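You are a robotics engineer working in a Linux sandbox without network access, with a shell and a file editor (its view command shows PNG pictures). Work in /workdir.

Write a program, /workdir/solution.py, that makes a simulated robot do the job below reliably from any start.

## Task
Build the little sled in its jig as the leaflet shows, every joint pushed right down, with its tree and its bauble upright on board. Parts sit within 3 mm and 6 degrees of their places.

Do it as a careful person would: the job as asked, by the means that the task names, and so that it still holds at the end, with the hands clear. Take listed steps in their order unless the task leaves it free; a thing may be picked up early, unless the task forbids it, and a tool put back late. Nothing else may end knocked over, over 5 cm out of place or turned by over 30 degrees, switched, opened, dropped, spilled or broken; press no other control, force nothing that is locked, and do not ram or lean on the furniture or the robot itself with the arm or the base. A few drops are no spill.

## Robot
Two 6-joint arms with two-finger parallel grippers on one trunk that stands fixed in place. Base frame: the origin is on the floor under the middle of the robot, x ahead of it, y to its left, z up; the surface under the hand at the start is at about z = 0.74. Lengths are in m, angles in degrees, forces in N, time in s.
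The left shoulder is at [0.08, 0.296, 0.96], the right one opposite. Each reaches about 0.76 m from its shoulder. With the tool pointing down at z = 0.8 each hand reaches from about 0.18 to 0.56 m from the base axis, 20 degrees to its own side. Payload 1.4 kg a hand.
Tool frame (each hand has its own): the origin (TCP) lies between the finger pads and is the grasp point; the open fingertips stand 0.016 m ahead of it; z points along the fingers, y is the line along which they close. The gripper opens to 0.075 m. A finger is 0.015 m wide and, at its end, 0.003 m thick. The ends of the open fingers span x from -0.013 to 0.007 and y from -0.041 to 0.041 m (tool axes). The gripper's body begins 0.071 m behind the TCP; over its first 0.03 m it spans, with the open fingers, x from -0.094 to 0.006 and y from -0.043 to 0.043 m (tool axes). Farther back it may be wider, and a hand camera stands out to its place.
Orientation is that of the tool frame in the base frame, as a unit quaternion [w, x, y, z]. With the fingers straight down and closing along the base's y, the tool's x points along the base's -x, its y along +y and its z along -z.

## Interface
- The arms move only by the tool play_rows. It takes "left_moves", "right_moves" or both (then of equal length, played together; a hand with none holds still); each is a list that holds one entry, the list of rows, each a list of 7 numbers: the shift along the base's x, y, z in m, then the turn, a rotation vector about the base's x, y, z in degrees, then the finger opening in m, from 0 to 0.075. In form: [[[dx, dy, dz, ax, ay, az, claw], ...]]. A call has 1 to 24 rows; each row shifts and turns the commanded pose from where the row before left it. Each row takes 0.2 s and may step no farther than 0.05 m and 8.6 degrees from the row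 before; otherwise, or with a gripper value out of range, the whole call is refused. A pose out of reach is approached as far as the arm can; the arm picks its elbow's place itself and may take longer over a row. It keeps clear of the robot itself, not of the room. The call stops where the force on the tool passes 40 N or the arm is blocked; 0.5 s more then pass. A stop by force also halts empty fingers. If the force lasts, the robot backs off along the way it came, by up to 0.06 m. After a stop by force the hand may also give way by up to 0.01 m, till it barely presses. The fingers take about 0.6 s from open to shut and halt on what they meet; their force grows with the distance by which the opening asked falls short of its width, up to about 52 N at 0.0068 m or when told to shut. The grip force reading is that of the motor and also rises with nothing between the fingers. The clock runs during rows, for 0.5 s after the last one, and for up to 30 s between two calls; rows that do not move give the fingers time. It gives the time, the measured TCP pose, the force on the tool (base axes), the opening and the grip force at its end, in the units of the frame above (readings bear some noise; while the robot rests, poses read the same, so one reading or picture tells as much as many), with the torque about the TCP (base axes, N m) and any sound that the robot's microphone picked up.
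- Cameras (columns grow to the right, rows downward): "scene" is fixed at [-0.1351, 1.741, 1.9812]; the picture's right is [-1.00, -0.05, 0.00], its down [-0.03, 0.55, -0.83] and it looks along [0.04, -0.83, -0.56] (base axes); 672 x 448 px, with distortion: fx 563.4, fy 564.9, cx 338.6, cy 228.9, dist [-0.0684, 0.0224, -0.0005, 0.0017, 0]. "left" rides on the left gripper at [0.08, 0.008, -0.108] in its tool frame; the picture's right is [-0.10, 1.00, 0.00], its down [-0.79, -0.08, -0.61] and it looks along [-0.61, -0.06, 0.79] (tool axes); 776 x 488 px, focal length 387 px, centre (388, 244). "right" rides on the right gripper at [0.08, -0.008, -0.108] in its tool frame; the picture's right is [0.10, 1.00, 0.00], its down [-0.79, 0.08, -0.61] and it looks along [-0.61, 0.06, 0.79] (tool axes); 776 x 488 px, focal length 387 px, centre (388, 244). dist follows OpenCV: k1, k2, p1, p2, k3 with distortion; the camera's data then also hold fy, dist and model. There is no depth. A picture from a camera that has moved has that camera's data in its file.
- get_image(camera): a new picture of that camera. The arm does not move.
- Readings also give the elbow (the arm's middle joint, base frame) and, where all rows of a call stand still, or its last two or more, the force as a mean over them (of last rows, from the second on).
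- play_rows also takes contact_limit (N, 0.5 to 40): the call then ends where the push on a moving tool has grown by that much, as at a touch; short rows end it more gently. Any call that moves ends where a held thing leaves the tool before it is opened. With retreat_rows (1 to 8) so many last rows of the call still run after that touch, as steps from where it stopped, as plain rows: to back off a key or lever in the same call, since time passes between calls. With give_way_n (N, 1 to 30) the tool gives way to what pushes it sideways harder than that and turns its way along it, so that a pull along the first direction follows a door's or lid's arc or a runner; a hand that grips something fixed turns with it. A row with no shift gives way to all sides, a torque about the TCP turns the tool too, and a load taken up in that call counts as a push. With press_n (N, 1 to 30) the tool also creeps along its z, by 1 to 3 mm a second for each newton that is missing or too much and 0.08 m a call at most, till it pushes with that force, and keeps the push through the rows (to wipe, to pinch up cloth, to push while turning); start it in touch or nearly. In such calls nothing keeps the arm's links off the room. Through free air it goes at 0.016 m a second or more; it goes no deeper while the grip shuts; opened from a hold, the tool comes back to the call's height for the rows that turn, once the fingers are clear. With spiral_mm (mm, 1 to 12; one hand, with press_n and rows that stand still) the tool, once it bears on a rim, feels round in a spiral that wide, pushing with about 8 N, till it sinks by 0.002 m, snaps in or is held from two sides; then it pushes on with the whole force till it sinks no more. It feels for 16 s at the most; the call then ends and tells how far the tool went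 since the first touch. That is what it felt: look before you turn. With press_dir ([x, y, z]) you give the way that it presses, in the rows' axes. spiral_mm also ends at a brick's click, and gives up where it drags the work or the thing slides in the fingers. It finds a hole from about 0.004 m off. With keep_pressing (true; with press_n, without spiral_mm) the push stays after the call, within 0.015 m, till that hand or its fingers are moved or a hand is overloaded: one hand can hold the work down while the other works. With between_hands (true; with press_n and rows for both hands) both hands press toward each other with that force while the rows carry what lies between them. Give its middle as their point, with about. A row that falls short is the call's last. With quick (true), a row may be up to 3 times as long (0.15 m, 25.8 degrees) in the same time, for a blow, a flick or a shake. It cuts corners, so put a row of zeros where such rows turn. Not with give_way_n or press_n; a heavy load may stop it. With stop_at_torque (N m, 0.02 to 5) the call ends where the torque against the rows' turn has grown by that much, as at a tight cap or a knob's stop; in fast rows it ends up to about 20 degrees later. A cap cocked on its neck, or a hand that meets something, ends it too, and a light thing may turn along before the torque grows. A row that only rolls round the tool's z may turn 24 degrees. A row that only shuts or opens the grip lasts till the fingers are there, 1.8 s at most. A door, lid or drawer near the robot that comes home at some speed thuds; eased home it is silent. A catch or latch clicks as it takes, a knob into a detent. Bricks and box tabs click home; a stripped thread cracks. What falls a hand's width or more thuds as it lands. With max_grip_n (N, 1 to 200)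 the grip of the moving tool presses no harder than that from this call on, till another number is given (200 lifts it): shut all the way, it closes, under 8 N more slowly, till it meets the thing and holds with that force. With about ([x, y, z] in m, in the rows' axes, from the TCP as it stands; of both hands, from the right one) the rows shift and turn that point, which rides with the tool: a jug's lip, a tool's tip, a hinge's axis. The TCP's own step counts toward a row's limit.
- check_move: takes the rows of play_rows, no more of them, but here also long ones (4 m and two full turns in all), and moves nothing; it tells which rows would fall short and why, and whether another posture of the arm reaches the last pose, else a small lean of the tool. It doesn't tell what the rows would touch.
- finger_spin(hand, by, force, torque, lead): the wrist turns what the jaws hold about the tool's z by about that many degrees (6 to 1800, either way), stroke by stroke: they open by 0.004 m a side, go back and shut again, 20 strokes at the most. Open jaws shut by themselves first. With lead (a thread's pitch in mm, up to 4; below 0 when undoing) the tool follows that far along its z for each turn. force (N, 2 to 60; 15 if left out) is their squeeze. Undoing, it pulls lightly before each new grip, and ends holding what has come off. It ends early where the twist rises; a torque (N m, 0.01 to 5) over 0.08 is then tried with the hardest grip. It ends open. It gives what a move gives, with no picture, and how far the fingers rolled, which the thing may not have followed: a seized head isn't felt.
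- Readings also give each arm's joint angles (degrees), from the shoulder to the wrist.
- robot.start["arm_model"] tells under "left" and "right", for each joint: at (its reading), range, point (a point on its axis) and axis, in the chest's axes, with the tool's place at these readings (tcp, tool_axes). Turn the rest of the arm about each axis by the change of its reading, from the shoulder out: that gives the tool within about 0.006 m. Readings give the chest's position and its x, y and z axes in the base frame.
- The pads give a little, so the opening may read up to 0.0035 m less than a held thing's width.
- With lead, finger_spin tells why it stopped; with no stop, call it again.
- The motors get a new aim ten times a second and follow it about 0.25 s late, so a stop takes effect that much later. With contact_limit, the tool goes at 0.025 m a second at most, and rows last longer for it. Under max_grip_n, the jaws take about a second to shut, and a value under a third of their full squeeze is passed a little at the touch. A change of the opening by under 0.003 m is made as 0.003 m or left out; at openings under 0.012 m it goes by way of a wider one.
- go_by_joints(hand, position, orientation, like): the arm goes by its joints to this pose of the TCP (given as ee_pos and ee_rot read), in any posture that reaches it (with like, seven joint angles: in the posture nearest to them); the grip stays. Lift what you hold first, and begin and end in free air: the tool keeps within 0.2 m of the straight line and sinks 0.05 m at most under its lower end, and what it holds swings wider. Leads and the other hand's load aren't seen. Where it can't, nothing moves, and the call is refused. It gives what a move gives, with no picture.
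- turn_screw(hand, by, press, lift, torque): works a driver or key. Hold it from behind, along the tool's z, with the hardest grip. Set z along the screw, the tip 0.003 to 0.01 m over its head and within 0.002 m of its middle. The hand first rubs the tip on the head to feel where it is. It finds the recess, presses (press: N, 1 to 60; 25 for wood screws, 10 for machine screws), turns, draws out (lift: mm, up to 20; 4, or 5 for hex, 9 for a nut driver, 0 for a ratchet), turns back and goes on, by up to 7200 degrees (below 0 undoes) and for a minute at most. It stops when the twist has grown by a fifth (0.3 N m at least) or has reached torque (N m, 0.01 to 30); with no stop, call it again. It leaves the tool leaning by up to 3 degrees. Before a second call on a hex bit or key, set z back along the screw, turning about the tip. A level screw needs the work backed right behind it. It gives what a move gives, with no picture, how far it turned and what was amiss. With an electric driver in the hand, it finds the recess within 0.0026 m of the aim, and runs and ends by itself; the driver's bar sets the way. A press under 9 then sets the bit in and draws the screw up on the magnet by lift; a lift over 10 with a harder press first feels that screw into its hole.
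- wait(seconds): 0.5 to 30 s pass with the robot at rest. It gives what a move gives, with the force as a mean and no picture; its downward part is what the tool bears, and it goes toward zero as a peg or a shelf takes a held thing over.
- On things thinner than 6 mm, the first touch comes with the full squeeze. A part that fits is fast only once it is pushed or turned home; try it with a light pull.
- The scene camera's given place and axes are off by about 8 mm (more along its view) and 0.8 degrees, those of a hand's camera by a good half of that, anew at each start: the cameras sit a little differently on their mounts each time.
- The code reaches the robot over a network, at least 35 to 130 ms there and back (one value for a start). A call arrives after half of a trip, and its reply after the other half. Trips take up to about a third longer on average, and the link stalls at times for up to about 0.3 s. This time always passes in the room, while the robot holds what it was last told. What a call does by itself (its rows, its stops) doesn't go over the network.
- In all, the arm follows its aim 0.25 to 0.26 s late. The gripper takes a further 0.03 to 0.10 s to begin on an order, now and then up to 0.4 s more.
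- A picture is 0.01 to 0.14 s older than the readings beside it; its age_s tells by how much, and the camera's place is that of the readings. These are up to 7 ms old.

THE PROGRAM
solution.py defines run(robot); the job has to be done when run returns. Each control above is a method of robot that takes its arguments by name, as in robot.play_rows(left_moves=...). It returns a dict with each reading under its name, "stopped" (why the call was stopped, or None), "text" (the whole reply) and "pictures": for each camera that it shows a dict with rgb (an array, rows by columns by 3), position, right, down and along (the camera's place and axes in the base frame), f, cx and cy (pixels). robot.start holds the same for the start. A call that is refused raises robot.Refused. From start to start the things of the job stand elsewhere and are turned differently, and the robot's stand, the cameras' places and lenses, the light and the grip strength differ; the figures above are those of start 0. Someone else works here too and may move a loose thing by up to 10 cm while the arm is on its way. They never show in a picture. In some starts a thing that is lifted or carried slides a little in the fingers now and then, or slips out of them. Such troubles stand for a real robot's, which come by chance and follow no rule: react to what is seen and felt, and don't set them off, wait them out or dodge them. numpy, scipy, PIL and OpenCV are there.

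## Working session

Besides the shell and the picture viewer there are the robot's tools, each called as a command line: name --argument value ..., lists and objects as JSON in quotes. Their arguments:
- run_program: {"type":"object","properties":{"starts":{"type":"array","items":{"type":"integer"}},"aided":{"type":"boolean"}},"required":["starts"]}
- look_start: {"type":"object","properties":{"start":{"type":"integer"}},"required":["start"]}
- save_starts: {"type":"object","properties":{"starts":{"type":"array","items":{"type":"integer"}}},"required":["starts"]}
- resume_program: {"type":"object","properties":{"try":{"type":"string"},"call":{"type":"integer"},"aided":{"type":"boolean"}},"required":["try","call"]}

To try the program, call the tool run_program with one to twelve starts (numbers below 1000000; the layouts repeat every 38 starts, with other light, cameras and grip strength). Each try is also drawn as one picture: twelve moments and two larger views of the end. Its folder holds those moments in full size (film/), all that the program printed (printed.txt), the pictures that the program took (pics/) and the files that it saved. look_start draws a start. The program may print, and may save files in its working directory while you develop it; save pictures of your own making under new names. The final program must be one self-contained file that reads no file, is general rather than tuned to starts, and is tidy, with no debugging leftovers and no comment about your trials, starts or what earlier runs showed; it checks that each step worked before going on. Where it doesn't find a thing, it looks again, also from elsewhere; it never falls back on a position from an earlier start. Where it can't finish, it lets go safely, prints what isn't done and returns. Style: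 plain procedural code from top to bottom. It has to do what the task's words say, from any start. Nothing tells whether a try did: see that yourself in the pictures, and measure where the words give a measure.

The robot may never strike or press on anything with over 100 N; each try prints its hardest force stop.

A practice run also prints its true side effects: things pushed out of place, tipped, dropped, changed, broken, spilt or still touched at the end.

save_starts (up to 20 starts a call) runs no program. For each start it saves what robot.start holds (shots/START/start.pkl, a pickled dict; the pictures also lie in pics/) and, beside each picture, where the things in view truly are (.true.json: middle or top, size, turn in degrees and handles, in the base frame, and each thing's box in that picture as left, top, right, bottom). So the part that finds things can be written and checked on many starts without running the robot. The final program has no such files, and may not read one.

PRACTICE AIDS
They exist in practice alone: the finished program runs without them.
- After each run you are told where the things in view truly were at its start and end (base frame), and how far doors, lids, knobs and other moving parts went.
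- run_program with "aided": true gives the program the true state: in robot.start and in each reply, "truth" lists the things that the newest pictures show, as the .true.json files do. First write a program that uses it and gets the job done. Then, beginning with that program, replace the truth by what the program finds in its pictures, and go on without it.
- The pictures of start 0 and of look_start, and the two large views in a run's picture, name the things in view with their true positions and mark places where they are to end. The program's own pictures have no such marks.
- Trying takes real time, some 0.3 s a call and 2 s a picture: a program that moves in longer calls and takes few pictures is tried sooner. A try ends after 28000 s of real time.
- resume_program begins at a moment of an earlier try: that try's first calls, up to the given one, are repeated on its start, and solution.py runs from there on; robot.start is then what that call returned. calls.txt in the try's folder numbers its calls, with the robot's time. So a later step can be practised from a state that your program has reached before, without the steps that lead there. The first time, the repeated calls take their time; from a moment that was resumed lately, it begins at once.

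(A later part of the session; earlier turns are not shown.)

```bash
cd /workdir; ls; wc -l src/*.py; cat build.py; grep -n "def measure_in_hand" -A90 src/p*.py | cut -c1-170
```

```text
build.py
dev
exp
pics
runs
shots
solution.py
src
src_v10
src_v11
src_v12
src_v13
src_v14
src_v15
src_v8
src_v9
start0
tab.py
tab2.py
   312 src/p1_shapes.py
   256 src/p2_vision.py
   247 src/p3_arms.py
   164 src/p4_routes.py
   201 src/p5_grasps.py
   291 src/p6_find.py
   161 src/p7_survey.py
   479 src/p8_hands.py
   221 src/p9_job.py
  2332 total
import sys,glob
parts=sorted(glob.glob('/workdir/src/p*.py'))
s=''.join(open(p).read() if i==0 else '\n'+open(p).read() for i,p in enumerate(parts))
for extra in sys.argv[1:]: s+='\n'+open(extra).read()
open('/workdir/solution.py','w').write(s)
compile(s,'solution.py','exec'); print(len(s.splitlines()),'lines')

import dis,builtins,types
code=compile(s,'solution.py','exec'); used=set(); made=set(dir(builtins))
def walk(c,top):
    for i in dis.get_instructions(c):
        if i.opname in('LOAD_GLOBAL','LOAD_NAME'): used.add(i.argval)
        if i.opname in('STORE_NAME','STORE_GLOBAL'): made.add(i.argval)
    for k in c.co_consts:
        if isinstance(k,types.CodeType): walk(k,False)
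walk(code,True)
print('undefined:',sorted(used-made)); print('unused:',sorted(made-used-set(dir(builtins))) if len(sys.argv)==1 else '')
src/p8_hands.py:215:def measure_in_hand(hands, name, point):
src/p8_hands.py-216-    """Finds how the held part sits in the fingers, even if it has slid. Returns whether it was made out."""
src/p8_hands.py-217-    thing, enough = THINGS[name], MATCH[THINGS[name]["kind"]]
src/p8_hands.py-218-    guess = thing["in_hand"]
src/p8_hands.py-219-    best = observe(hands, point, {name: IN_HAND}, WIDE)[name], thing["in_hand"]
src/p8_hands.py-220-    if name == "tree":
src/p8_hands.py-221-        best = find_lean(guess)
src/p8_hands.py-222-        note("lean", "%.2f" % best[0], mm(twist_of(best[1] @ inv(guess))))
src/p8_hands.py-223-        guess = pose(R=turn(x=twist_of(best[1] @ inv(guess))[3])) @ guess
src/p8_hands.py-224-    angles = (0,) if name == "bauble" else (0, -12, 12, -26, 26)
src/p8_hands.py-225-    for angle, x, z in product(angles, (0, -8, 8), (0, 8)) if best[0] < enough else ():
src/p8_hands.py-226-        thing["in_hand"] = at(x, 0, z) @ pose(R=turn(y=angle)) @ guess
src/p8_hands.py-227-        share, count = fit([dict(view) for view in STATE["latest"]], [name], WIDE)[name]
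src/p8_hands.py-228-        best = max(best, (share * count / (count + 3), thing["in_hand"]), key=lambda found: found[0])
src/p8_hands.py-229-    thing["in_hand"] = best[1]
src/p8_hands.py-230-    if name == "bauble":
src/p8_hands.py-231-        find_cap(STATE["latest"], 6)
src/p8_hands.py-232-        pitch = twist_of(thing["in_hand"] @ inv(guess))[4]  # along the line of sight, a small turn is only noise
src/p8_hands.py-233-        thing["in_hand"][:3, :3] = turn(y=-np.clip(pitch, -2.2, 1)) @ thing["in_hand"][:3, :3]
src/p8_hands.py-234-    if name == "tow bar":
src/p8_hands.py-235-        find_roll(name)
src/p8_hands.py-236-    note("held", name, "%.2f" % best[0], mm(twist_of(thing["in_hand"] @ inv(guess))))
src/p8_hands.py-237-    return best[0] > enough - 0.1
src/p8_hands.py-238-
src/p8_hands.py-239-
src/p8_hands.py-240-def touch_down(hand, grip, lowest):
src/p8_hands.py-241-    """Lowers the grip toward its goal in small steps, till something holds it up or it is at the lowest height."""
src/p8_hands.py-242-    heights = [np.inf] * 3
src/p8_hands.py-243-    for _ in range(20):
src/p8_hands.py-244-        heights.append(ARMS[hand]["T"][2, 3] - grip[2, 3])
src/p8_hands.py-245-        if heights[-1] < lowest + MM or heights[-4] - heights[-1] < 1.5 * MM \
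src/p8_hands.py-246-                or nudge(hand, shifted(grip, UP * max(heights[-1] - 2.5 * MM, lowest))):
src/p8_hands.py-247-            break
src/p8_hands.py-248-    note("down", mm(gap(grip, ARMS[hand]["T"])), len(heights) - 4)
src/p8_hands.py-249-
src/p8_hands.py-250-
src/p8_hands.py-251-def bear(hand, grip, point, loads, rock=np.zeros(3)):
src/p8_hands.py-252-    """Bears on a point with one load (N) after the other, while the grip stays as high over its goal as
src/p8_hands.py-253-    it is and rocks once about that point (by a rotation vector)."""
src/p8_hands.py-254-    offset, aims = UP * (ARMS[hand]["T"][2, 3] - grip[2, 3]), []
src/p8_hands.py-255-    for load, (x, y) in zip(loads, arc(0, 0, 1, 45, 360, len(loads) - 1) + [(0, 0)]):
src/p8_hands.py-256-        T = pose(point + offset, turn(*(rock * y + UP * 0.7 * norm(rock) * x))) @ pose(-point) @ grip
src/p8_hands.py-257-        aims.append(loaded_aim(hand, T, load, point + offset))
src/p8_hands.py-258-    return play(hand, aims, rest=1, stride=0.022)
src/p8_hands.py-259-
src/p8_hands.py-260-
src/p8_hands.py-261-# How a part goes in: the point that stands for its joints, the height (mm) at which they may first touch and
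src/p8_hands.py-262-# that under which they have found their way, the force with which it feels for that, how it is rocked
src/p8_hands.py-263-# meanwhile, the most force that takes it home and what share of that may go sideways.
src/p8_hands.py-264-FITS = {"runner": (X * 30, 8, 5.5, 4, 0.6 * Y, 7, 0.1), "bearer": (UP * 10, 20, 18.5, 3, 1.0 * X, 26, 0.85),
src/p8_hands.py-265-        "backrest": (UP * 10, 20, 18.5, 3, 1.0 * X, 26, 0.45), "wide slat": (UP * 0, 10, 8.3, 3, 1.0 * Y, 26, 0.5),
src/p8_hands.py-266-        "narrow slat": (UP * 0, 10, 8.3, 3, 1.0 * Y, 22, 0.4), "tow bar": (UP * 0, 15, 11, 2, 1.2 * X, 18, 0.4),
src/p8_hands.py-267-        "tree": (UP * 0, 10, 8.8, 4, 1.5 * Y, 20, 0.2)}
src/p8_hands.py-268-HOME, NOTCHED, STRADDLING, RAKE = 0.7, 8.6, ("bearer", "backrest"), {"tow bar": 0.65}
src/p8_hands.py-269-
src/p8_hands.py-270-
src/p8_hands.py-271-def joint_of(kind, T):
src/p8_hands.py-272-    return apply(T, FITS[kind][0] * MM)
src/p8_hands.py-273-
src/p8_hands.py-274-
src/p8_hands.py-275-def joint_offset(hands, name, place, tag=(), pushing=None):
src/p8_hands.py-276-    """Measures how far (mm) the joints of a part that is held, or else only pushed, stand from their place."""
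src/p8_hands.py-277-    thing = THINGS[name]
src/p8_hands.py-278-    doubt = spread(1.5, 2.5) if pushing else IN_HAND / 3
src/p8_hands.py-279-    result = observe(hands, joint_of(thing["kind"], place), {name: doubt}, WIDE[1:] if pushing else NEAR, pushing or thing["hand"])
src/p8_hands.py-280-    joint = (joint_of(thing["kind"], place_of(name)) - joint_of(thing["kind"], place)) / MM
src/p8_hands.py-281-    note("  ", *tag, joint, mm(gap(place, place_of(name)))[3:], *[mm(gap(drawn_place(n), THINGS[n]["T"]))[[0, 2, 3] if THINGS[n]["kind"] == "runner" e
src/p8_hands.py-282-    return joint
src/p8_hands.py-283-
src/p8_hands.py-284-
src/p8_hands.py-285-def feel_in(hand, hands, name, goal):
src/p8_hands.py-286-    """Stirs and rocks the held part under a light push till it drops into its joints. Returns whether it did."""
src/p8_hands.py-287-    thing = THINGS[name]
src/p8_hands.py-288-    found, feel, rock = FITS[thing["kind"]][2:5]
src/p8_hands.py-289-    side, force, last = np.zeros(2), 1.5, None
src/p8_hands.py-290-    for tries in range(14):
src/p8_hands.py-291-        joint = joint_offset(hands, name, goal, ("feel", np.r_[side, force]))
src/p8_hands.py-292-        if joint[2] < found or not holding(hand):
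src/p8_hands.py-293-            break
src/p8_hands.py-294-        if tries:
src/p8_hands.py-295-            side = (side - (0.06 + 0.03 * force) * (2 * joint[:2] - last[:2])).clip(-1 - 0.25 * force, 1 + 0.25 * force)
src/p8_hands.py-296-            force = min(1.1 * force + 1, feel)
src/p8_hands.py-297-        stir, last = min(0.25 + 0.15 * tries, 1.5), joint
src/p8_hands.py-298-        loads = [np.r_[side + stir * np.array([y, x]), -force] for x, y in arc(0, 0, 1, 45, 360, 8) + [(0, 0)]]
src/p8_hands.py-299-        if bear(hand, goal @ inv(thing["in_hand"]), joint_of(thing["kind"], goal), loads, rock):
src/p8_hands.py-300-            break
src/p8_hands.py-301-    return joint[2] < found
src/p8_hands.py-302-
src/p8_hands.py-303-
src/p8_hands.py-304-def nestle(hand, grip, centre):
src/p8_hands.py-305-    """Stirs the held bauble into the middle of its hole; let go off the middle, it would roll in and lean."""
```

```bash
cd /workdir; cat src/p8_hands.py
```

```text
# ---------------------------------------------------------------- watching the work

STILL, LOOSE, IN_HAND = spread(0.7, 0.4, 0.3, 0.2), spread(5, 4, 1, 1.5), np.array([2 * MM, 0.4 * MM, 2 * MM, 1, 3, 1])
ON_SLED, IN_SLOT = spread(1.3, 0.8, 0.8), np.array([1.2 * MM, 0.3 * MM, 0.6 * MM, 2.5, 0.5, 0.2])


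def reseat(name):
    """A built part is sought from its drawn place, slid along as last seen; a runner may lean in its slot."""
    thing, drawn = THINGS[name], drawn_place(name)
    aside = 3 * (thing["kind"] != "runner")
    thing["T"] = shifted(drawn, (gap(drawn, thing["T"])[:3] / MM).clip((-6, -aside, 0), (1, aside, 0)) * MM)
    thing["sd"] = ON_SLED if aside else IN_SLOT


def observe(hands, point, doubts={}, stages=NEAR, strained=None, reach=0.13):
    """Takes new pictures and fits the things around a point; those in doubts may be off by so much.
    A strained arm bends unseen by its motors, so its pose is taken from the pictures and nothing is learnt."""
    views = [look(hand) for hand in hands]
    for view in views:
        view["prior"] = view["prior"] + np.diag(spread(1.5, 0.4) ** 2) * (view["hand"] == strained)
    names = [name for name, thing in THINGS.items() if name != "leaflet" and
             (name in doubts or distance_to(thing["shape"], place_of(name), point[None], reach + 0.05)[0] < reach)]
    for name in names:
        THINGS[name]["sd"] = doubts.get(name, FIXED if name == "jig" else STILL)
        if name in STATE["built"] and name not in doubts:
            reseat(name)
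    result = fit(views, names, stages) if names else {}
    count = sum(n for name, (_, n) in result.items() if not THINGS[name]["hand"])
    if sum(share * n for name, (share, n) in result.items() if not THINGS[name]["hand"]) > 0.55 * count > 15:
        for view in views:
            if view["hand"] == strained:
                ARMS[strained]["T"] = view["T"]
            else:
                learn(view)
    STATE["latest"] = views
    return {name: share * count / (count + 3) for name, (share, count) in result.items()}


def set_fingers(hand, claw):
    """Opens or shuts empty fingers, after rising off whatever stands between or beside them."""
    T = ARMS[hand]["T"]
    sweep = np.concatenate([gripper_balls(width) for width in np.linspace(ARMS[hand]["width"], claw, 6)])
    if clearance(moved_balls(T, sweep)) < 8 * MM:
        glide(hand, lifted(hand, T, way_out(T), 0.035))
    play(hand, [], claw=claw, rest=1)


def watch(hand, point, poses):
    """Puts the other hand where it sees a point across this hand's line of sight, out of the way of its poses."""
    other = other_than(hand)
    busy = np.concatenate([arm_balls(hand, posture_for(hand, T)) for T in poses])
    busy[:, 3] += 0.015 + 0.035 * (ARMS[hand]["holds"] is None or THINGS[ARMS[hand]["holds"]]["kind"] in STRADDLING)
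    natural = heading(point - apply(STATE["base"], SHOULDERS[other]))
    bearing = natural + 0.6 * ((heading(poses[0][:, 1]) - natural + 90) % 180 - 90)
    camera = ARMS[other]["T"] @ ARMS[other]["camera"]
    seen = apply(inv(camera), point)
    if 0.2 < seen[2] < 0.42 and abs(seen[0]) < 0.45 * seen[2] and -0.5 < seen[1] / seen[2] < -0.12 \
            and abs(heading(point - camera[:3, 3]) - bearing) < 22 and ball_gap(arm_balls(other), busy) > ARM_GAP:
        return HANDS
    for T in islice(viewpoints(other, point, bearing, 33, busy), 3):
        if travel(other, T, False):
            return HANDS
    if ball_gap(arm_balls(other), busy) < ARM_GAP:
        travel(other, parking_pose(other), False)
    return (hand,)


def look_down(point, sides):
    """Views of the table around a point, from above and from so many degrees to the side."""
    views = []
    for side in sides:
        for hand in sorted(HANDS, key=lambda h: norm(apply(STATE["base"], SHOULDERS[h]) - point)):
            other, bearing = other_than(hand), heading(point - apply(STATE["base"], SHOULDERS[hand])) + side
            parked = arm_balls(other, posture_for(other, parking_pose(other)))
            set_fingers(hand, CLAW_ROOM)
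            if any(travel(hand, T) for T in islice(viewpoints(hand, point, bearing, 70 - abs(side) / 2, parked), 2)):
                observe([hand], point, {}, WIDE, reach=0.25)
                views.append(study(STATE["latest"][0]))
                break
    return views


def search(name, kind, point):
    """Looks for a part around a point, then all over the table; in the end a fair guess has to do.
    Returns whether it was found."""
    THINGS.pop(name, None)
    tour = [apply(STATE["base"], (x, y, TABLE)) for y, x in product((0.35, 0.05, -0.25, -0.52), (0.33, 0.58))]
    views, guess = [], best_of()
    for points, sides, reach in (([point], (-25, 30), 0.16), ([point], (-55,), 0.16), (tour, (0,), 2)):
        views += [view for there in points for view in look_down(there, sides)]
        spots = table_spots(views + STATE["views"], 0.005, 0.2 if reach < 1 else 0.08)
        spots = spots[norm(spots - point * (1, 1, 0)) < reach]
        for look_for in (guess_on_table, guess_askew)[:1 + (len(sides) == 1)]:
            guess = best_of(guess, look_for(name, kind, views, spots)) if views and guess[0] < 1 else guess
        if guess[0] > 1:
            break
    return enter(name, kind, guess, FAIR)


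# ---------------------------------------------------------------- taking and setting down

SQUEEZE = {"tree": 32, "bauble": 12}
MATCH = {"runner": 0.6, "bearer": 0.58, "wide slat": 0.75, "narrow slat": 0.72, "backrest": 0.68, "tow bar": 0.52,
         "tree": 0.38, "bauble": 0.3}


def lifted(hand, T, way, height):
    """T moved along a way by so much, or by as much as the arm can reach."""
    poses = np.array([shifted(T, way * h) for h in np.linspace(height, 0, 12)])
    return poses[np.argmax(rough_joints(hand, poses)[1] > 2)]


def holding(hand):
    """Whether something is between the fingers. Fingers that don't squeeze get time to shut."""
    arm = ARMS[hand]
    if arm["width"] > 0.5 * arm["pinch"] and arm["squeeze"] < 2:
        take_readings(STATE["robot"].wait(seconds=1))
    return arm["width"] > 0.5 * arm["pinch"]


def take_hold(hand, name):
    """Enters that the fingers have shut on a thing, which centres it between them."""
    arm, thing, pinch = ARMS[hand], THINGS[name], ARMS[hand]["grasp"]
    miss = twist_of(inv(arm["T"]) @ thing["T"] @ pinch)
    thing.update(hand=hand, in_hand=twist(miss * (1, 0, 1, 0, 1, 0)) @ inv(pinch))
    arm["holds"] = name


def let_go(hand):
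    """Takes the load off the arm, opens the fingers and draws them out. The bauble stays lightly pressed
    into its seat till it is free."""
    arm = ARMS[hand]
    if arm["holds"] != "bauble":
        relax(hand)
    if arm["holds"]:
        THINGS[arm["holds"]].update(T=place_of(arm["holds"]), hand=None)
    arm["holds"] = None
    play(hand, [], claw=arm["width"] + CLAW_ROOM, rest=4, max_grip_n=200)
    rise(hand, way_out(arm["T"]))


def grasp(name, move, match):
    """Shuts the fingers on a thing as planned, if its edges match so well there. Returns what went wrong, if anything."""
    hand, thing = move["hand"], THINGS[name]
    arm, thing["T"] = ARMS[hand], move["from"]
    arm.update(grasp=move["grasp"], pinch=move["width"])
    pinch = move["lean"] @ move["grasp"]
    set_fingers(hand, move["width"] + CLAW_ROOM + 2 * abs(move["lean"][0, 2]) * bounds_of(thing["shape"])[1][2])
    scoop = max(-clearance(moved_balls(thing["T"] @ pinch, gripper_balls(arm["claw"])), ()), 0)
    grip = lambda out: lifted(hand, shifted(thing["T"] @ pinch, UP * scoop), way_out(thing["T"] @ pinch), out)
    if not travel(hand, grip(HOVER)):
        return "no way"
    for doubt, stages, outs in ((LOOSE, WIDE, [0.02]), (LOOSE / 2, WIDE[1:], [0.02, 0.009, 0]), (LOOSE / 3, NEAR, [0])):
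        share = observe([hand], thing["T"][:3, 3], {name: doubt}, stages)[name]
        note("pick", name, "%.2f" % share, mm(gap(move["from"], thing["T"])), mm(gap(grip(0), arm["T"])))
        if doubt is LOOSE and (share < match or not alike(thing["kind"], thing["T"], move["from"], 0.012)):
            return "moved"
        if any(settle(hand, grip(out), (1.8 if out else 1.1) * MM) for out in outs):
            break
    if miss_of(hand, grip(0)) > 4 * MM:
        let_go(hand)
        return "blocked"
    if scoop:
        bear(hand, arm["T"], arm["T"][:3, 3], [-2.5 * UP])
        play(hand, [], claw=0, rest=7, max_grip_n=7)
    play(hand, [], claw=0, rest=7, max_grip_n=SQUEEZE.get(thing["kind"], 200))
    note("width", arm["width"], arm["squeeze"], mm(gap(grip(0), arm["T"])))
    if not -max(6 * MM, 0.3 * move["width"]) < arm["width"] - move["width"] < 3 * MM:
        let_go(hand)
        return "missed"
    thing["T"] = thing["T"] @ move["lean"]
    take_hold(hand, name)
    return None


def rise(hand, way):
    """Draws the hand out along a way, or else as its reach allows."""
    start = ARMS[hand]["T"]
    nudge(hand, lifted(hand, start, way, 0.007))
    glide(hand, lifted(hand, start, way, HOVER), stride=0.012)
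    if ARMS[hand]["T"][2, 3] - start[2, 3] < 0.015:
        play(hand, [joint_frames(hand, raised(hand, start, HOVER))[-1]], stride=0.012)


def lift(hand):
    """Raises what the hand holds straight up. Returns what went wrong, if anything."""
    rise(hand, UP)
    return None if holding(hand) else "dropped"


def find_roll(name):
    """Finds by its square ends how far the held bar has rolled between the fingers."""
    thing, unrolled = THINGS[name], THINGS[name]["in_hand"]
    thing["sd"], views = IN_HAND * (1, 3, 1, 15, 1, 1), [dict(view) for view in STATE["latest"]]
    for _ in range(4):
        fit(views, [name], FINE)
    thing["in_hand"] = unrolled @ pose(R=turn(y=twist_of(inv(unrolled) @ thing["in_hand"])[4]))


def find_lean(upright):
    """Finds by its outline and its yarn whether the held tree has tipped onto one finger.
    Returns how well its edges match, and its pose in the hand."""
    thing, views, found = THINGS["tree"], STATE["latest"], []
    own = [{**study(view), "free": np.ones_like(view["free"])} for view in views if view["hand"] == thing["hand"]]
    for lean, likely in ((0, 1), (-8, 0.8), (8, 0.8)):
        thing.update(in_hand=pose(R=turn(x=lean)) @ upright, sd=IN_HAND * (1, 1, 1, 3, 1, 1))
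        share = fit([dict(view) for view in views], ["tree"], WIDE)["tree"][0]
        yarn = colour_score(thing["shape"], (own[0]["T"] @ thing["in_hand"])[None], own, 200)[0]
        found.append((likely * share * (yarn + 0.02), share, thing["in_hand"]))
    thing["sd"] = IN_HAND
    return best_of(*found)[1:]


def measure_in_hand(hands, name, point):
    """Finds how the held part sits in the fingers, even if it has slid. Returns whether it was made out."""
    thing, enough = THINGS[name], MATCH[THINGS[name]["kind"]]
    guess = thing["in_hand"]
    best = observe(hands, point, {name: IN_HAND}, WIDE)[name], thing["in_hand"]
    if name == "tree":
        best = find_lean(guess)
        note("lean", "%.2f" % best[0], mm(twist_of(best[1] @ inv(guess))))
        guess = pose(R=turn(x=twist_of(best[1] @ inv(guess))[3])) @ guess
    angles = (0,) if name == "bauble" else (0, -12, 12, -26, 26)
    for angle, x, z in product(angles, (0, -8, 8), (0, 8)) if best[0] < enough else ():
        thing["in_hand"] = at(x, 0, z) @ pose(R=turn(y=angle)) @ guess
        share, count = fit([dict(view) for view in STATE["latest"]], [name], WIDE)[name]
        best = max(best, (share * count / (count + 3), thing["in_hand"]), key=lambda found: found[0])
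    thing["in_hand"] = best[1]
    if name == "bauble":
        find_cap(STATE["latest"], 6)
        pitch = twist_of(thing["in_hand"] @ inv(guess))[4]  # along the line of sight, a small turn is only noise
        thing["in_hand"][:3, :3] = turn(y=-np.clip(pitch, -2.2, 1)) @ thing["in_hand"][:3, :3]
    if name == "tow bar":
        find_roll(name)
    note("held", name, "%.2f" % best[0], mm(twist_of(thing["in_hand"] @ inv(guess))))
    return best[0] > enough - 0.1


def touch_down(hand, grip, lowest):
    """Lowers the grip toward its goal in small steps, till something holds it up or it is at the lowest height."""
    heights = [np.inf] * 3
    for _ in range(20):
        heights.append(ARMS[hand]["T"][2, 3] - grip[2, 3])
        if heights[-1] < lowest + MM or heights[-4] - heights[-1] < 1.5 * MM \
                or nudge(hand, shifted(grip, UP * max(heights[-1] - 2.5 * MM, lowest))):
            break
    note("down", mm(gap(grip, ARMS[hand]["T"])), len(heights) - 4)


def bear(hand, grip, point, loads, rock=np.zeros(3)):
    """Bears on a point with one load (N) after the other, while the grip stays as high over its goal as
    it is and rocks once about that point (by a rotation vector)."""
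    offset, aims = UP * (ARMS[hand]["T"][2, 3] - grip[2, 3]), []
    for load, (x, y) in zip(loads, arc(0, 0, 1, 45, 360, len(loads) - 1) + [(0, 0)]):
        T = pose(point + offset, turn(*(rock * y + UP * 0.7 * norm(rock) * x))) @ pose(-point) @ grip
        aims.append(loaded_aim(hand, T, load, point + offset))
    return play(hand, aims, rest=1, stride=0.022)


# How a part goes in: the point that stands for its joints, the height (mm) at which they may first touch and
# that under which they have found their way, the force with which it feels for that, how it is rocked
# meanwhile, the most force that takes it home and what share of that may go sideways.
FITS = {"runner": (X * 30, 8, 5.5, 4, 0.6 * Y, 7, 0.1), "bearer": (UP * 10, 20, 18.5, 3, 1.0 * X, 26, 0.85),
        "backrest": (UP * 10, 20, 18.5, 3, 1.0 * X, 26, 0.45), "wide slat": (UP * 0, 10, 8.3, 3, 1.0 * Y, 26, 0.5),
        "narrow slat": (UP * 0, 10, 8.3, 3, 1.0 * Y, 22, 0.4), "tow bar": (UP * 0, 15, 11, 2, 1.2 * X, 18, 0.4),
        "tree": (UP * 0, 10, 8.8, 4, 1.5 * Y, 20, 0.2)}
HOME, NOTCHED, STRADDLING, RAKE = 0.7, 8.6, ("bearer", "backrest"), {"tow bar": 0.65}


def joint_of(kind, T):
    return apply(T, FITS[kind][0] * MM)


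def joint_offset(hands, name, place, tag=(), pushing=None):
    """Measures how far (mm) the joints of a part that is held, or else only pushed, stand from their place."""
    thing = THINGS[name]
    doubt = spread(1.5, 2.5) if pushing else IN_HAND / 3
    result = observe(hands, joint_of(thing["kind"], place), {name: doubt}, WIDE[1:] if pushing else NEAR, pushing or thing["hand"])
    joint = (joint_of(thing["kind"], place_of(name)) - joint_of(thing["kind"], place)) / MM
    note("  ", *tag, joint, mm(gap(place, place_of(name)))[3:], *[mm(gap(drawn_place(n), THINGS[n]["T"]))[[0, 2, 3] if THINGS[n]["kind"] == "runner" else [0, 1, 2]] for n in STATE["built"]][-3:], "%.2f" % result[name], "ADRIFT" * ARMS[pushing or thing["hand"]]["adrift"], *([(apply(ARMS[pushing]["T"], (0.004, 0, 0.016)) - apply(thing["T"], UP * 0.08)) / MM] if pushing else []))
    return joint


def feel_in(hand, hands, name, goal):
    """Stirs and rocks the held part under a light push till it drops into its joints. Returns whether it did."""
    thing = THINGS[name]
    found, feel, rock = FITS[thing["kind"]][2:5]
    side, force, last = np.zeros(2), 1.5, None
    for tries in range(14):
        joint = joint_offset(hands, name, goal, ("feel", np.r_[side, force]))
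        if joint[2] < found or not holding(hand):
            break
        if tries:
            side = (side - (0.06 + 0.03 * force) * (2 * joint[:2] - last[:2])).clip(-1 - 0.25 * force, 1 + 0.25 * force)
            force = min(1.1 * force + 1, feel)
        stir, last = min(0.25 + 0.15 * tries, 1.5), joint
        loads = [np.r_[side + stir * np.array([y, x]), -force] for x, y in arc(0, 0, 1, 45, 360, 8) + [(0, 0)]]
        if bear(hand, goal @ inv(thing["in_hand"]), joint_of(thing["kind"], goal), loads, rock):
            break
    return joint[2] < found


def nestle(hand, grip, centre):
    """Stirs the held bauble into the middle of its hole; let go off the middle, it would roll in and lean."""
    stirs = np.array(arc(0, 0, 1, 0, 720, 17)) * np.linspace(2.2, 0.8, 17)[:, None]
    bear(hand, grip, centre, [-2 * UP, *[np.r_[side, -3] for side in stirs], -3 * UP, -2 * UP, -1.2 * UP])


def still_to_go(kind, place, y, height):
    """For a part that is y (mm) off its place: whether it can still slide across the runners, how far it stands
    beside where it should, and how far its joints have yet to go. While it can slide it is to follow the runners'
    lean; after that, what they lean is what its joints lack."""
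    if kind in STRADDLING and height > NOTCHED:
        return True, y - (apply(drift_of(kind, place), place[:3, 3]) - place[:3, 3])[1] / MM, height + abs(y)
    return False, y, height + abs(y) * (kind in STRADDLING)


def drive_home(hand, hands, name, place, ahead, short):
    """Pushes the held part down its joints till it is so much (mm) short of home, and so much ahead of its
    place while that is still free. A snug joint makes the sled lean and then binds, so a side force rights the
    sled as the push grows. The push on the tow bar is raked, or the sled would tip; the tree is pecked straight
    down, or it would tip in the fingers. Returns whether it got there."""
    thing, force, along, across, stalls, last, finished = THINGS[name], 2.0, 0, 0, 0, np.inf, short > 0
    kind, shove, loads = thing["kind"], 1, [np.zeros(3)]
    (most, sideways), point = FITS[kind][5:], joint_of(kind, place)
    for _ in range(40):
        x, y, height = joint_offset(hands, name, place, ("drive", loads[-1], len(loads)))
        sliding, y, left = still_to_go(kind, place, y - 0.03 * loads[-1][1], height)
        stalls, last = (0 if last - left > 0.9 else stalls + 1), left
        home = height < short + HOME and (short > 0 or kind == "tree" or abs(y) < (0.9 if kind in STRADDLING else 1.3))
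        if home and finished or force == most and stalls > 4 or not holding(hand):
            break
        if home:
            force, across, finished = min(1.3 * force + 3, most), across * force / min(1.3 * force + 3, most), True
        elif stalls and force < most:
            force, stalls = min(1.14 * force + 1.2, most), 1
        wish = (-ahead - x) / max(height - 10, 4) if height > 9 else 0.05 - 0.1 * x
        along = RAKE[kind] * min(force / 5, 1) if kind in RAKE else 0.35 * along + 0.65 * np.clip(wish, -0.3, 0.4)
        if sliding:
            across = np.clip(-y / max(height - 11, 3), -0.7, 0.7) * (1 if abs(y) > 1.1 else 0.4)
        else:
            limit = min(max(sideways, 0.7 * (kind in STRADDLING and height < 2)), 20 / force)
            across = np.clip(across - (0.1 if across * y < -0.3 or abs(y) < 1.5 else 0.2) * y, -limit, limit)
        loads = [force * np.array([along, across, -1])]
        if sliding and stalls and height < 10.8:
            shove = -np.sign(y) if abs(y) > 1.6 else -shove
            loads = [np.array([0, shove * min(0.7 * force, 12), -0.5 * force])] * 2 + [loads[0] * (1, 0.3, 1)]
        if kind == "tree":
            loads = [np.r_[np.clip([-0.5 * x, -0.5 * y], -1, 1), -push] for push in [force] * 4 + [2]]
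        if bear(hand, place @ inv(thing["in_hand"]), point, loads):
            break
    return left < short + 2.5 * HOME


def poke_home(name, place):
    """Rights the backrest and presses it home with shut fingertips on its arch, where a leaning hand gets though
    it can't pinch; on a leaning sled they press from the side that it leans to. Returns whether it got home."""
    thing, tip, others = THINGS[name], np.array([4, 0, 16]) * MM, [n for n in THINGS if n != name]
    thing["T"] = nearest_twin("backrest", thing["T"], place)
    _, y, height, roll = gap(place, thing["T"])[:4] / (MM, MM, MM, 1)
    aside = np.clip(16 * (y + 0.7 * roll), -25, 25) * (height < NOTCHED)
    spot = np.array([0, aside, 49.6 + 30.4 * np.sqrt(1 - (aside / 55) ** 2)]) * MM
    leans, yaws = np.array(list(product(range(0, 56, 5), range(-45, 46, 15)))).T
    hands_at = np.array([pose(R=turn(z=yaw) @ turn(y=-lean) @ DOWNWARD) @ pose(-tip) for lean, yaw in zip(leans, yaws)])
    ends = [pose(apply(T, spot)) @ hands_at for T in (thing["T"], shifted(place, UP * 0.01))]
    room = np.min([clearance(moved_balls(grips, gripper_balls(0)), others) for grips in ends], 0)
    costs = np.array([sum(posture_costs(hand, grips) for grips in ends) + (leans / 25) ** 2 + 99 * (room < 0.012) for hand in HANDS])
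    h, k = np.unravel_index(costs.argmin(), costs.shape)
    hand, over = HANDS[h], lambda height: pose(apply(thing["T"], spot) + UP * height) @ hands_at[k]
    set_fingers(hand, 0)
    note(name, "poke", hand, leans[k], float(costs.min()), float(aside))
    if costs.min() > 50 or not travel(hand, over(0.03)):
        return False
    hands, arm = watch(hand, joint_of("backrest", place), [over(0), over(HOVER)]), ARMS[hand]
    for _ in range(3):
        observe(hands, joint_of("backrest", place), {name: spread(1.5, 2)}, WIDE[1:])
        settle(hand, over(2 * MM + 2.5 * wander(hand, over(0))))
    touch_down(hand, over(0), -2 * MM)
    side, force, stalls, last, finished = np.zeros(2), 2.5, 0, np.inf, False
    for _ in range(45):
        x, y, height = joint_offset(hands, name, place, ("poke", np.r_[side, force]), hand)
        top, touch = apply(thing["T"], spot), apply(arm["T"], tip)
        _, y, left = still_to_go("backrest", place, y, height)
        miss = np.array([(apply(place, spot) - top)[0] / MM, -y])
        stalls, last = (0 if last - left > 0.9 else stalls + 1), left
        home = height < HOME and abs(miss[0]) < 3 and abs(y) < 1
        if home and finished or force == 26 and stalls > 4 or norm((touch - top) * (1, 0.5, 1)) > 7 * MM:
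            break
        if home:
            force, finished = min(1.3 * force + 3, 26), True
        elif stalls > (0 if abs(miss[0]) < 4 or force < 7 else 4) and force < 26:
            force, stalls = min(1.14 * force + 1.2, 26), 1
        limit = force * np.array([np.clip(0.1 * abs(miss[0]), 0.3, 0.7), 0.3])
        side = (0.8 * side + (0.06 + 0.012 * force) * miss.clip(-7, 7) * (1, 2)).clip(-limit, limit)
        point = touch + np.r_[miss.clip(-3, 3), 0] * MM
        if bear(hand, pose(point) @ hands_at[k], point, [np.r_[side, 0] - force * np.array([0, aside / 70, 1])]):
            break
    relax(hand)
    rise(hand, UP)
    observe(hands, joint_of("backrest", place), {name: spread(1.5, 2)}, WIDE[1:])
    return home


def seat(hand, hands, name, place):
    """Drives the held part home and lets go. A backrest that has to be held aslant goes in half way,
    and is then pressed home from above."""
    kind = THINGS[name]["kind"]
    aslant = kind == "backrest" and place[2, 2] < 0.999
    home = drive_home(hand, hands, name, place, 1.4 * (kind == "bearer" and len(STATE["built"]) == 2), 10 * aslant)
    keep(name + " in")
    leave(hand, hands, name)
    for _ in range(3 * (kind == "backrest" and (aslant or not home))):
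        if poke_home(name, dict(STEPS)[kind]):
            break


def leave(hand, hands, name):
    seen = place_of(name)
    let_go(hand)
    THINGS[name]["T"] = seen
    observe(hands, apply(seen, middle_of(THINGS[name]["kind"])), {name: spread(2, 3)}, WIDE[1:])


def has_room(hand, T):
    """Whether the arm reaches T, and the fingers fit in there."""
    balls = moved_balls(T, gripper_balls(ARMS[hand]["width"]))
    return rough_joints(hand, T)[1] > -1 and clearance(balls) > -2 * MM


def put(name, move, goal_now):
    """Carries the held thing over its place, measures it there and sets it in. Returns what went wrong, if anything."""
    hand, thing = move["hand"], THINGS[name]
    jointed = move["final"] and thing["kind"] in FITS
    entry, found = np.array(FITS[thing["kind"]][1:3] if jointed else (2, -np.inf)) * MM
    grip = lambda height: lifted(hand, goal_now() @ inv(thing["in_hand"]), UP, height)
    if not travel(hand, grip(entry + 0.025)):
        return "no way"
    point = apply(goal_now(), middle_of(thing["kind"]))
    hands = watch(hand, point, [grip(0), grip(HOVER)])
    if not holding(hand):
        return "dropped"
    if not (measure_in_hand(hands, name, point) and has_room(hand, grip(0))) and move["final"]:
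        return "badly held"
    entry += MM + 2 * wander(hand, grip(0))
    for i in range(4):
        settle(hand, grip(entry), floor=grip(0)[2, 3] + found)
        share = observe(hands, point, {name: IN_HAND / (2 + i)})[name]
        miss = gap(shifted(goal_now(), UP * entry), place_of(name))
        note("over", name, "%.2f" % share, "miss", mm(miss))
        if not holding(hand):
            return "dropped"
        dipped_in = entry + miss[2] < found
        if norm(miss[:2]) < (2.5 if dipped_in else 0.7 + 0.2 * i) * MM * (1 if move["final"] else 4):
            break
    keep(name + " over")
    touch_down(hand, grip(0), (FITS[thing["kind"]][2] - 1.5 if jointed else 0 if name == "bauble" else -2) * MM)
    if name == "bauble":
        nestle(hand, grip(0), point)
    if not jointed:
        leave(hand, hands, name)
    elif feel_in(hand, hands, name, goal_now()):
        seat(hand, hands, name, move["to"])
    else:
        relax(hand)
        return lift(hand) or "not in"
    return None


def set_aside(hand, name, origin):
    """Lays the held part on a free stretch of the table, or else back where it came from."""
    thing = THINGS[name]
    poses = np.array([T for rest, cost in resting_places(name) if cost < 3 for T in twins(thing["kind"], rest)]).reshape(-1, 4, 4)
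    grips = poses @ inv(thing["in_hand"])
    worth = np.minimum(rough_joints(hand, grips)[1], 12) / 12 - grips[:, 2, 2]
    roomy = (poses[k] for k in np.argsort(-worth)[:60] if has_room(hand, grips[k]))
    for T in [*islice(roomy, 3), origin]:
        if holding(hand) and not put(name, {"hand": hand, "final": False}, lambda: T):
            break
```

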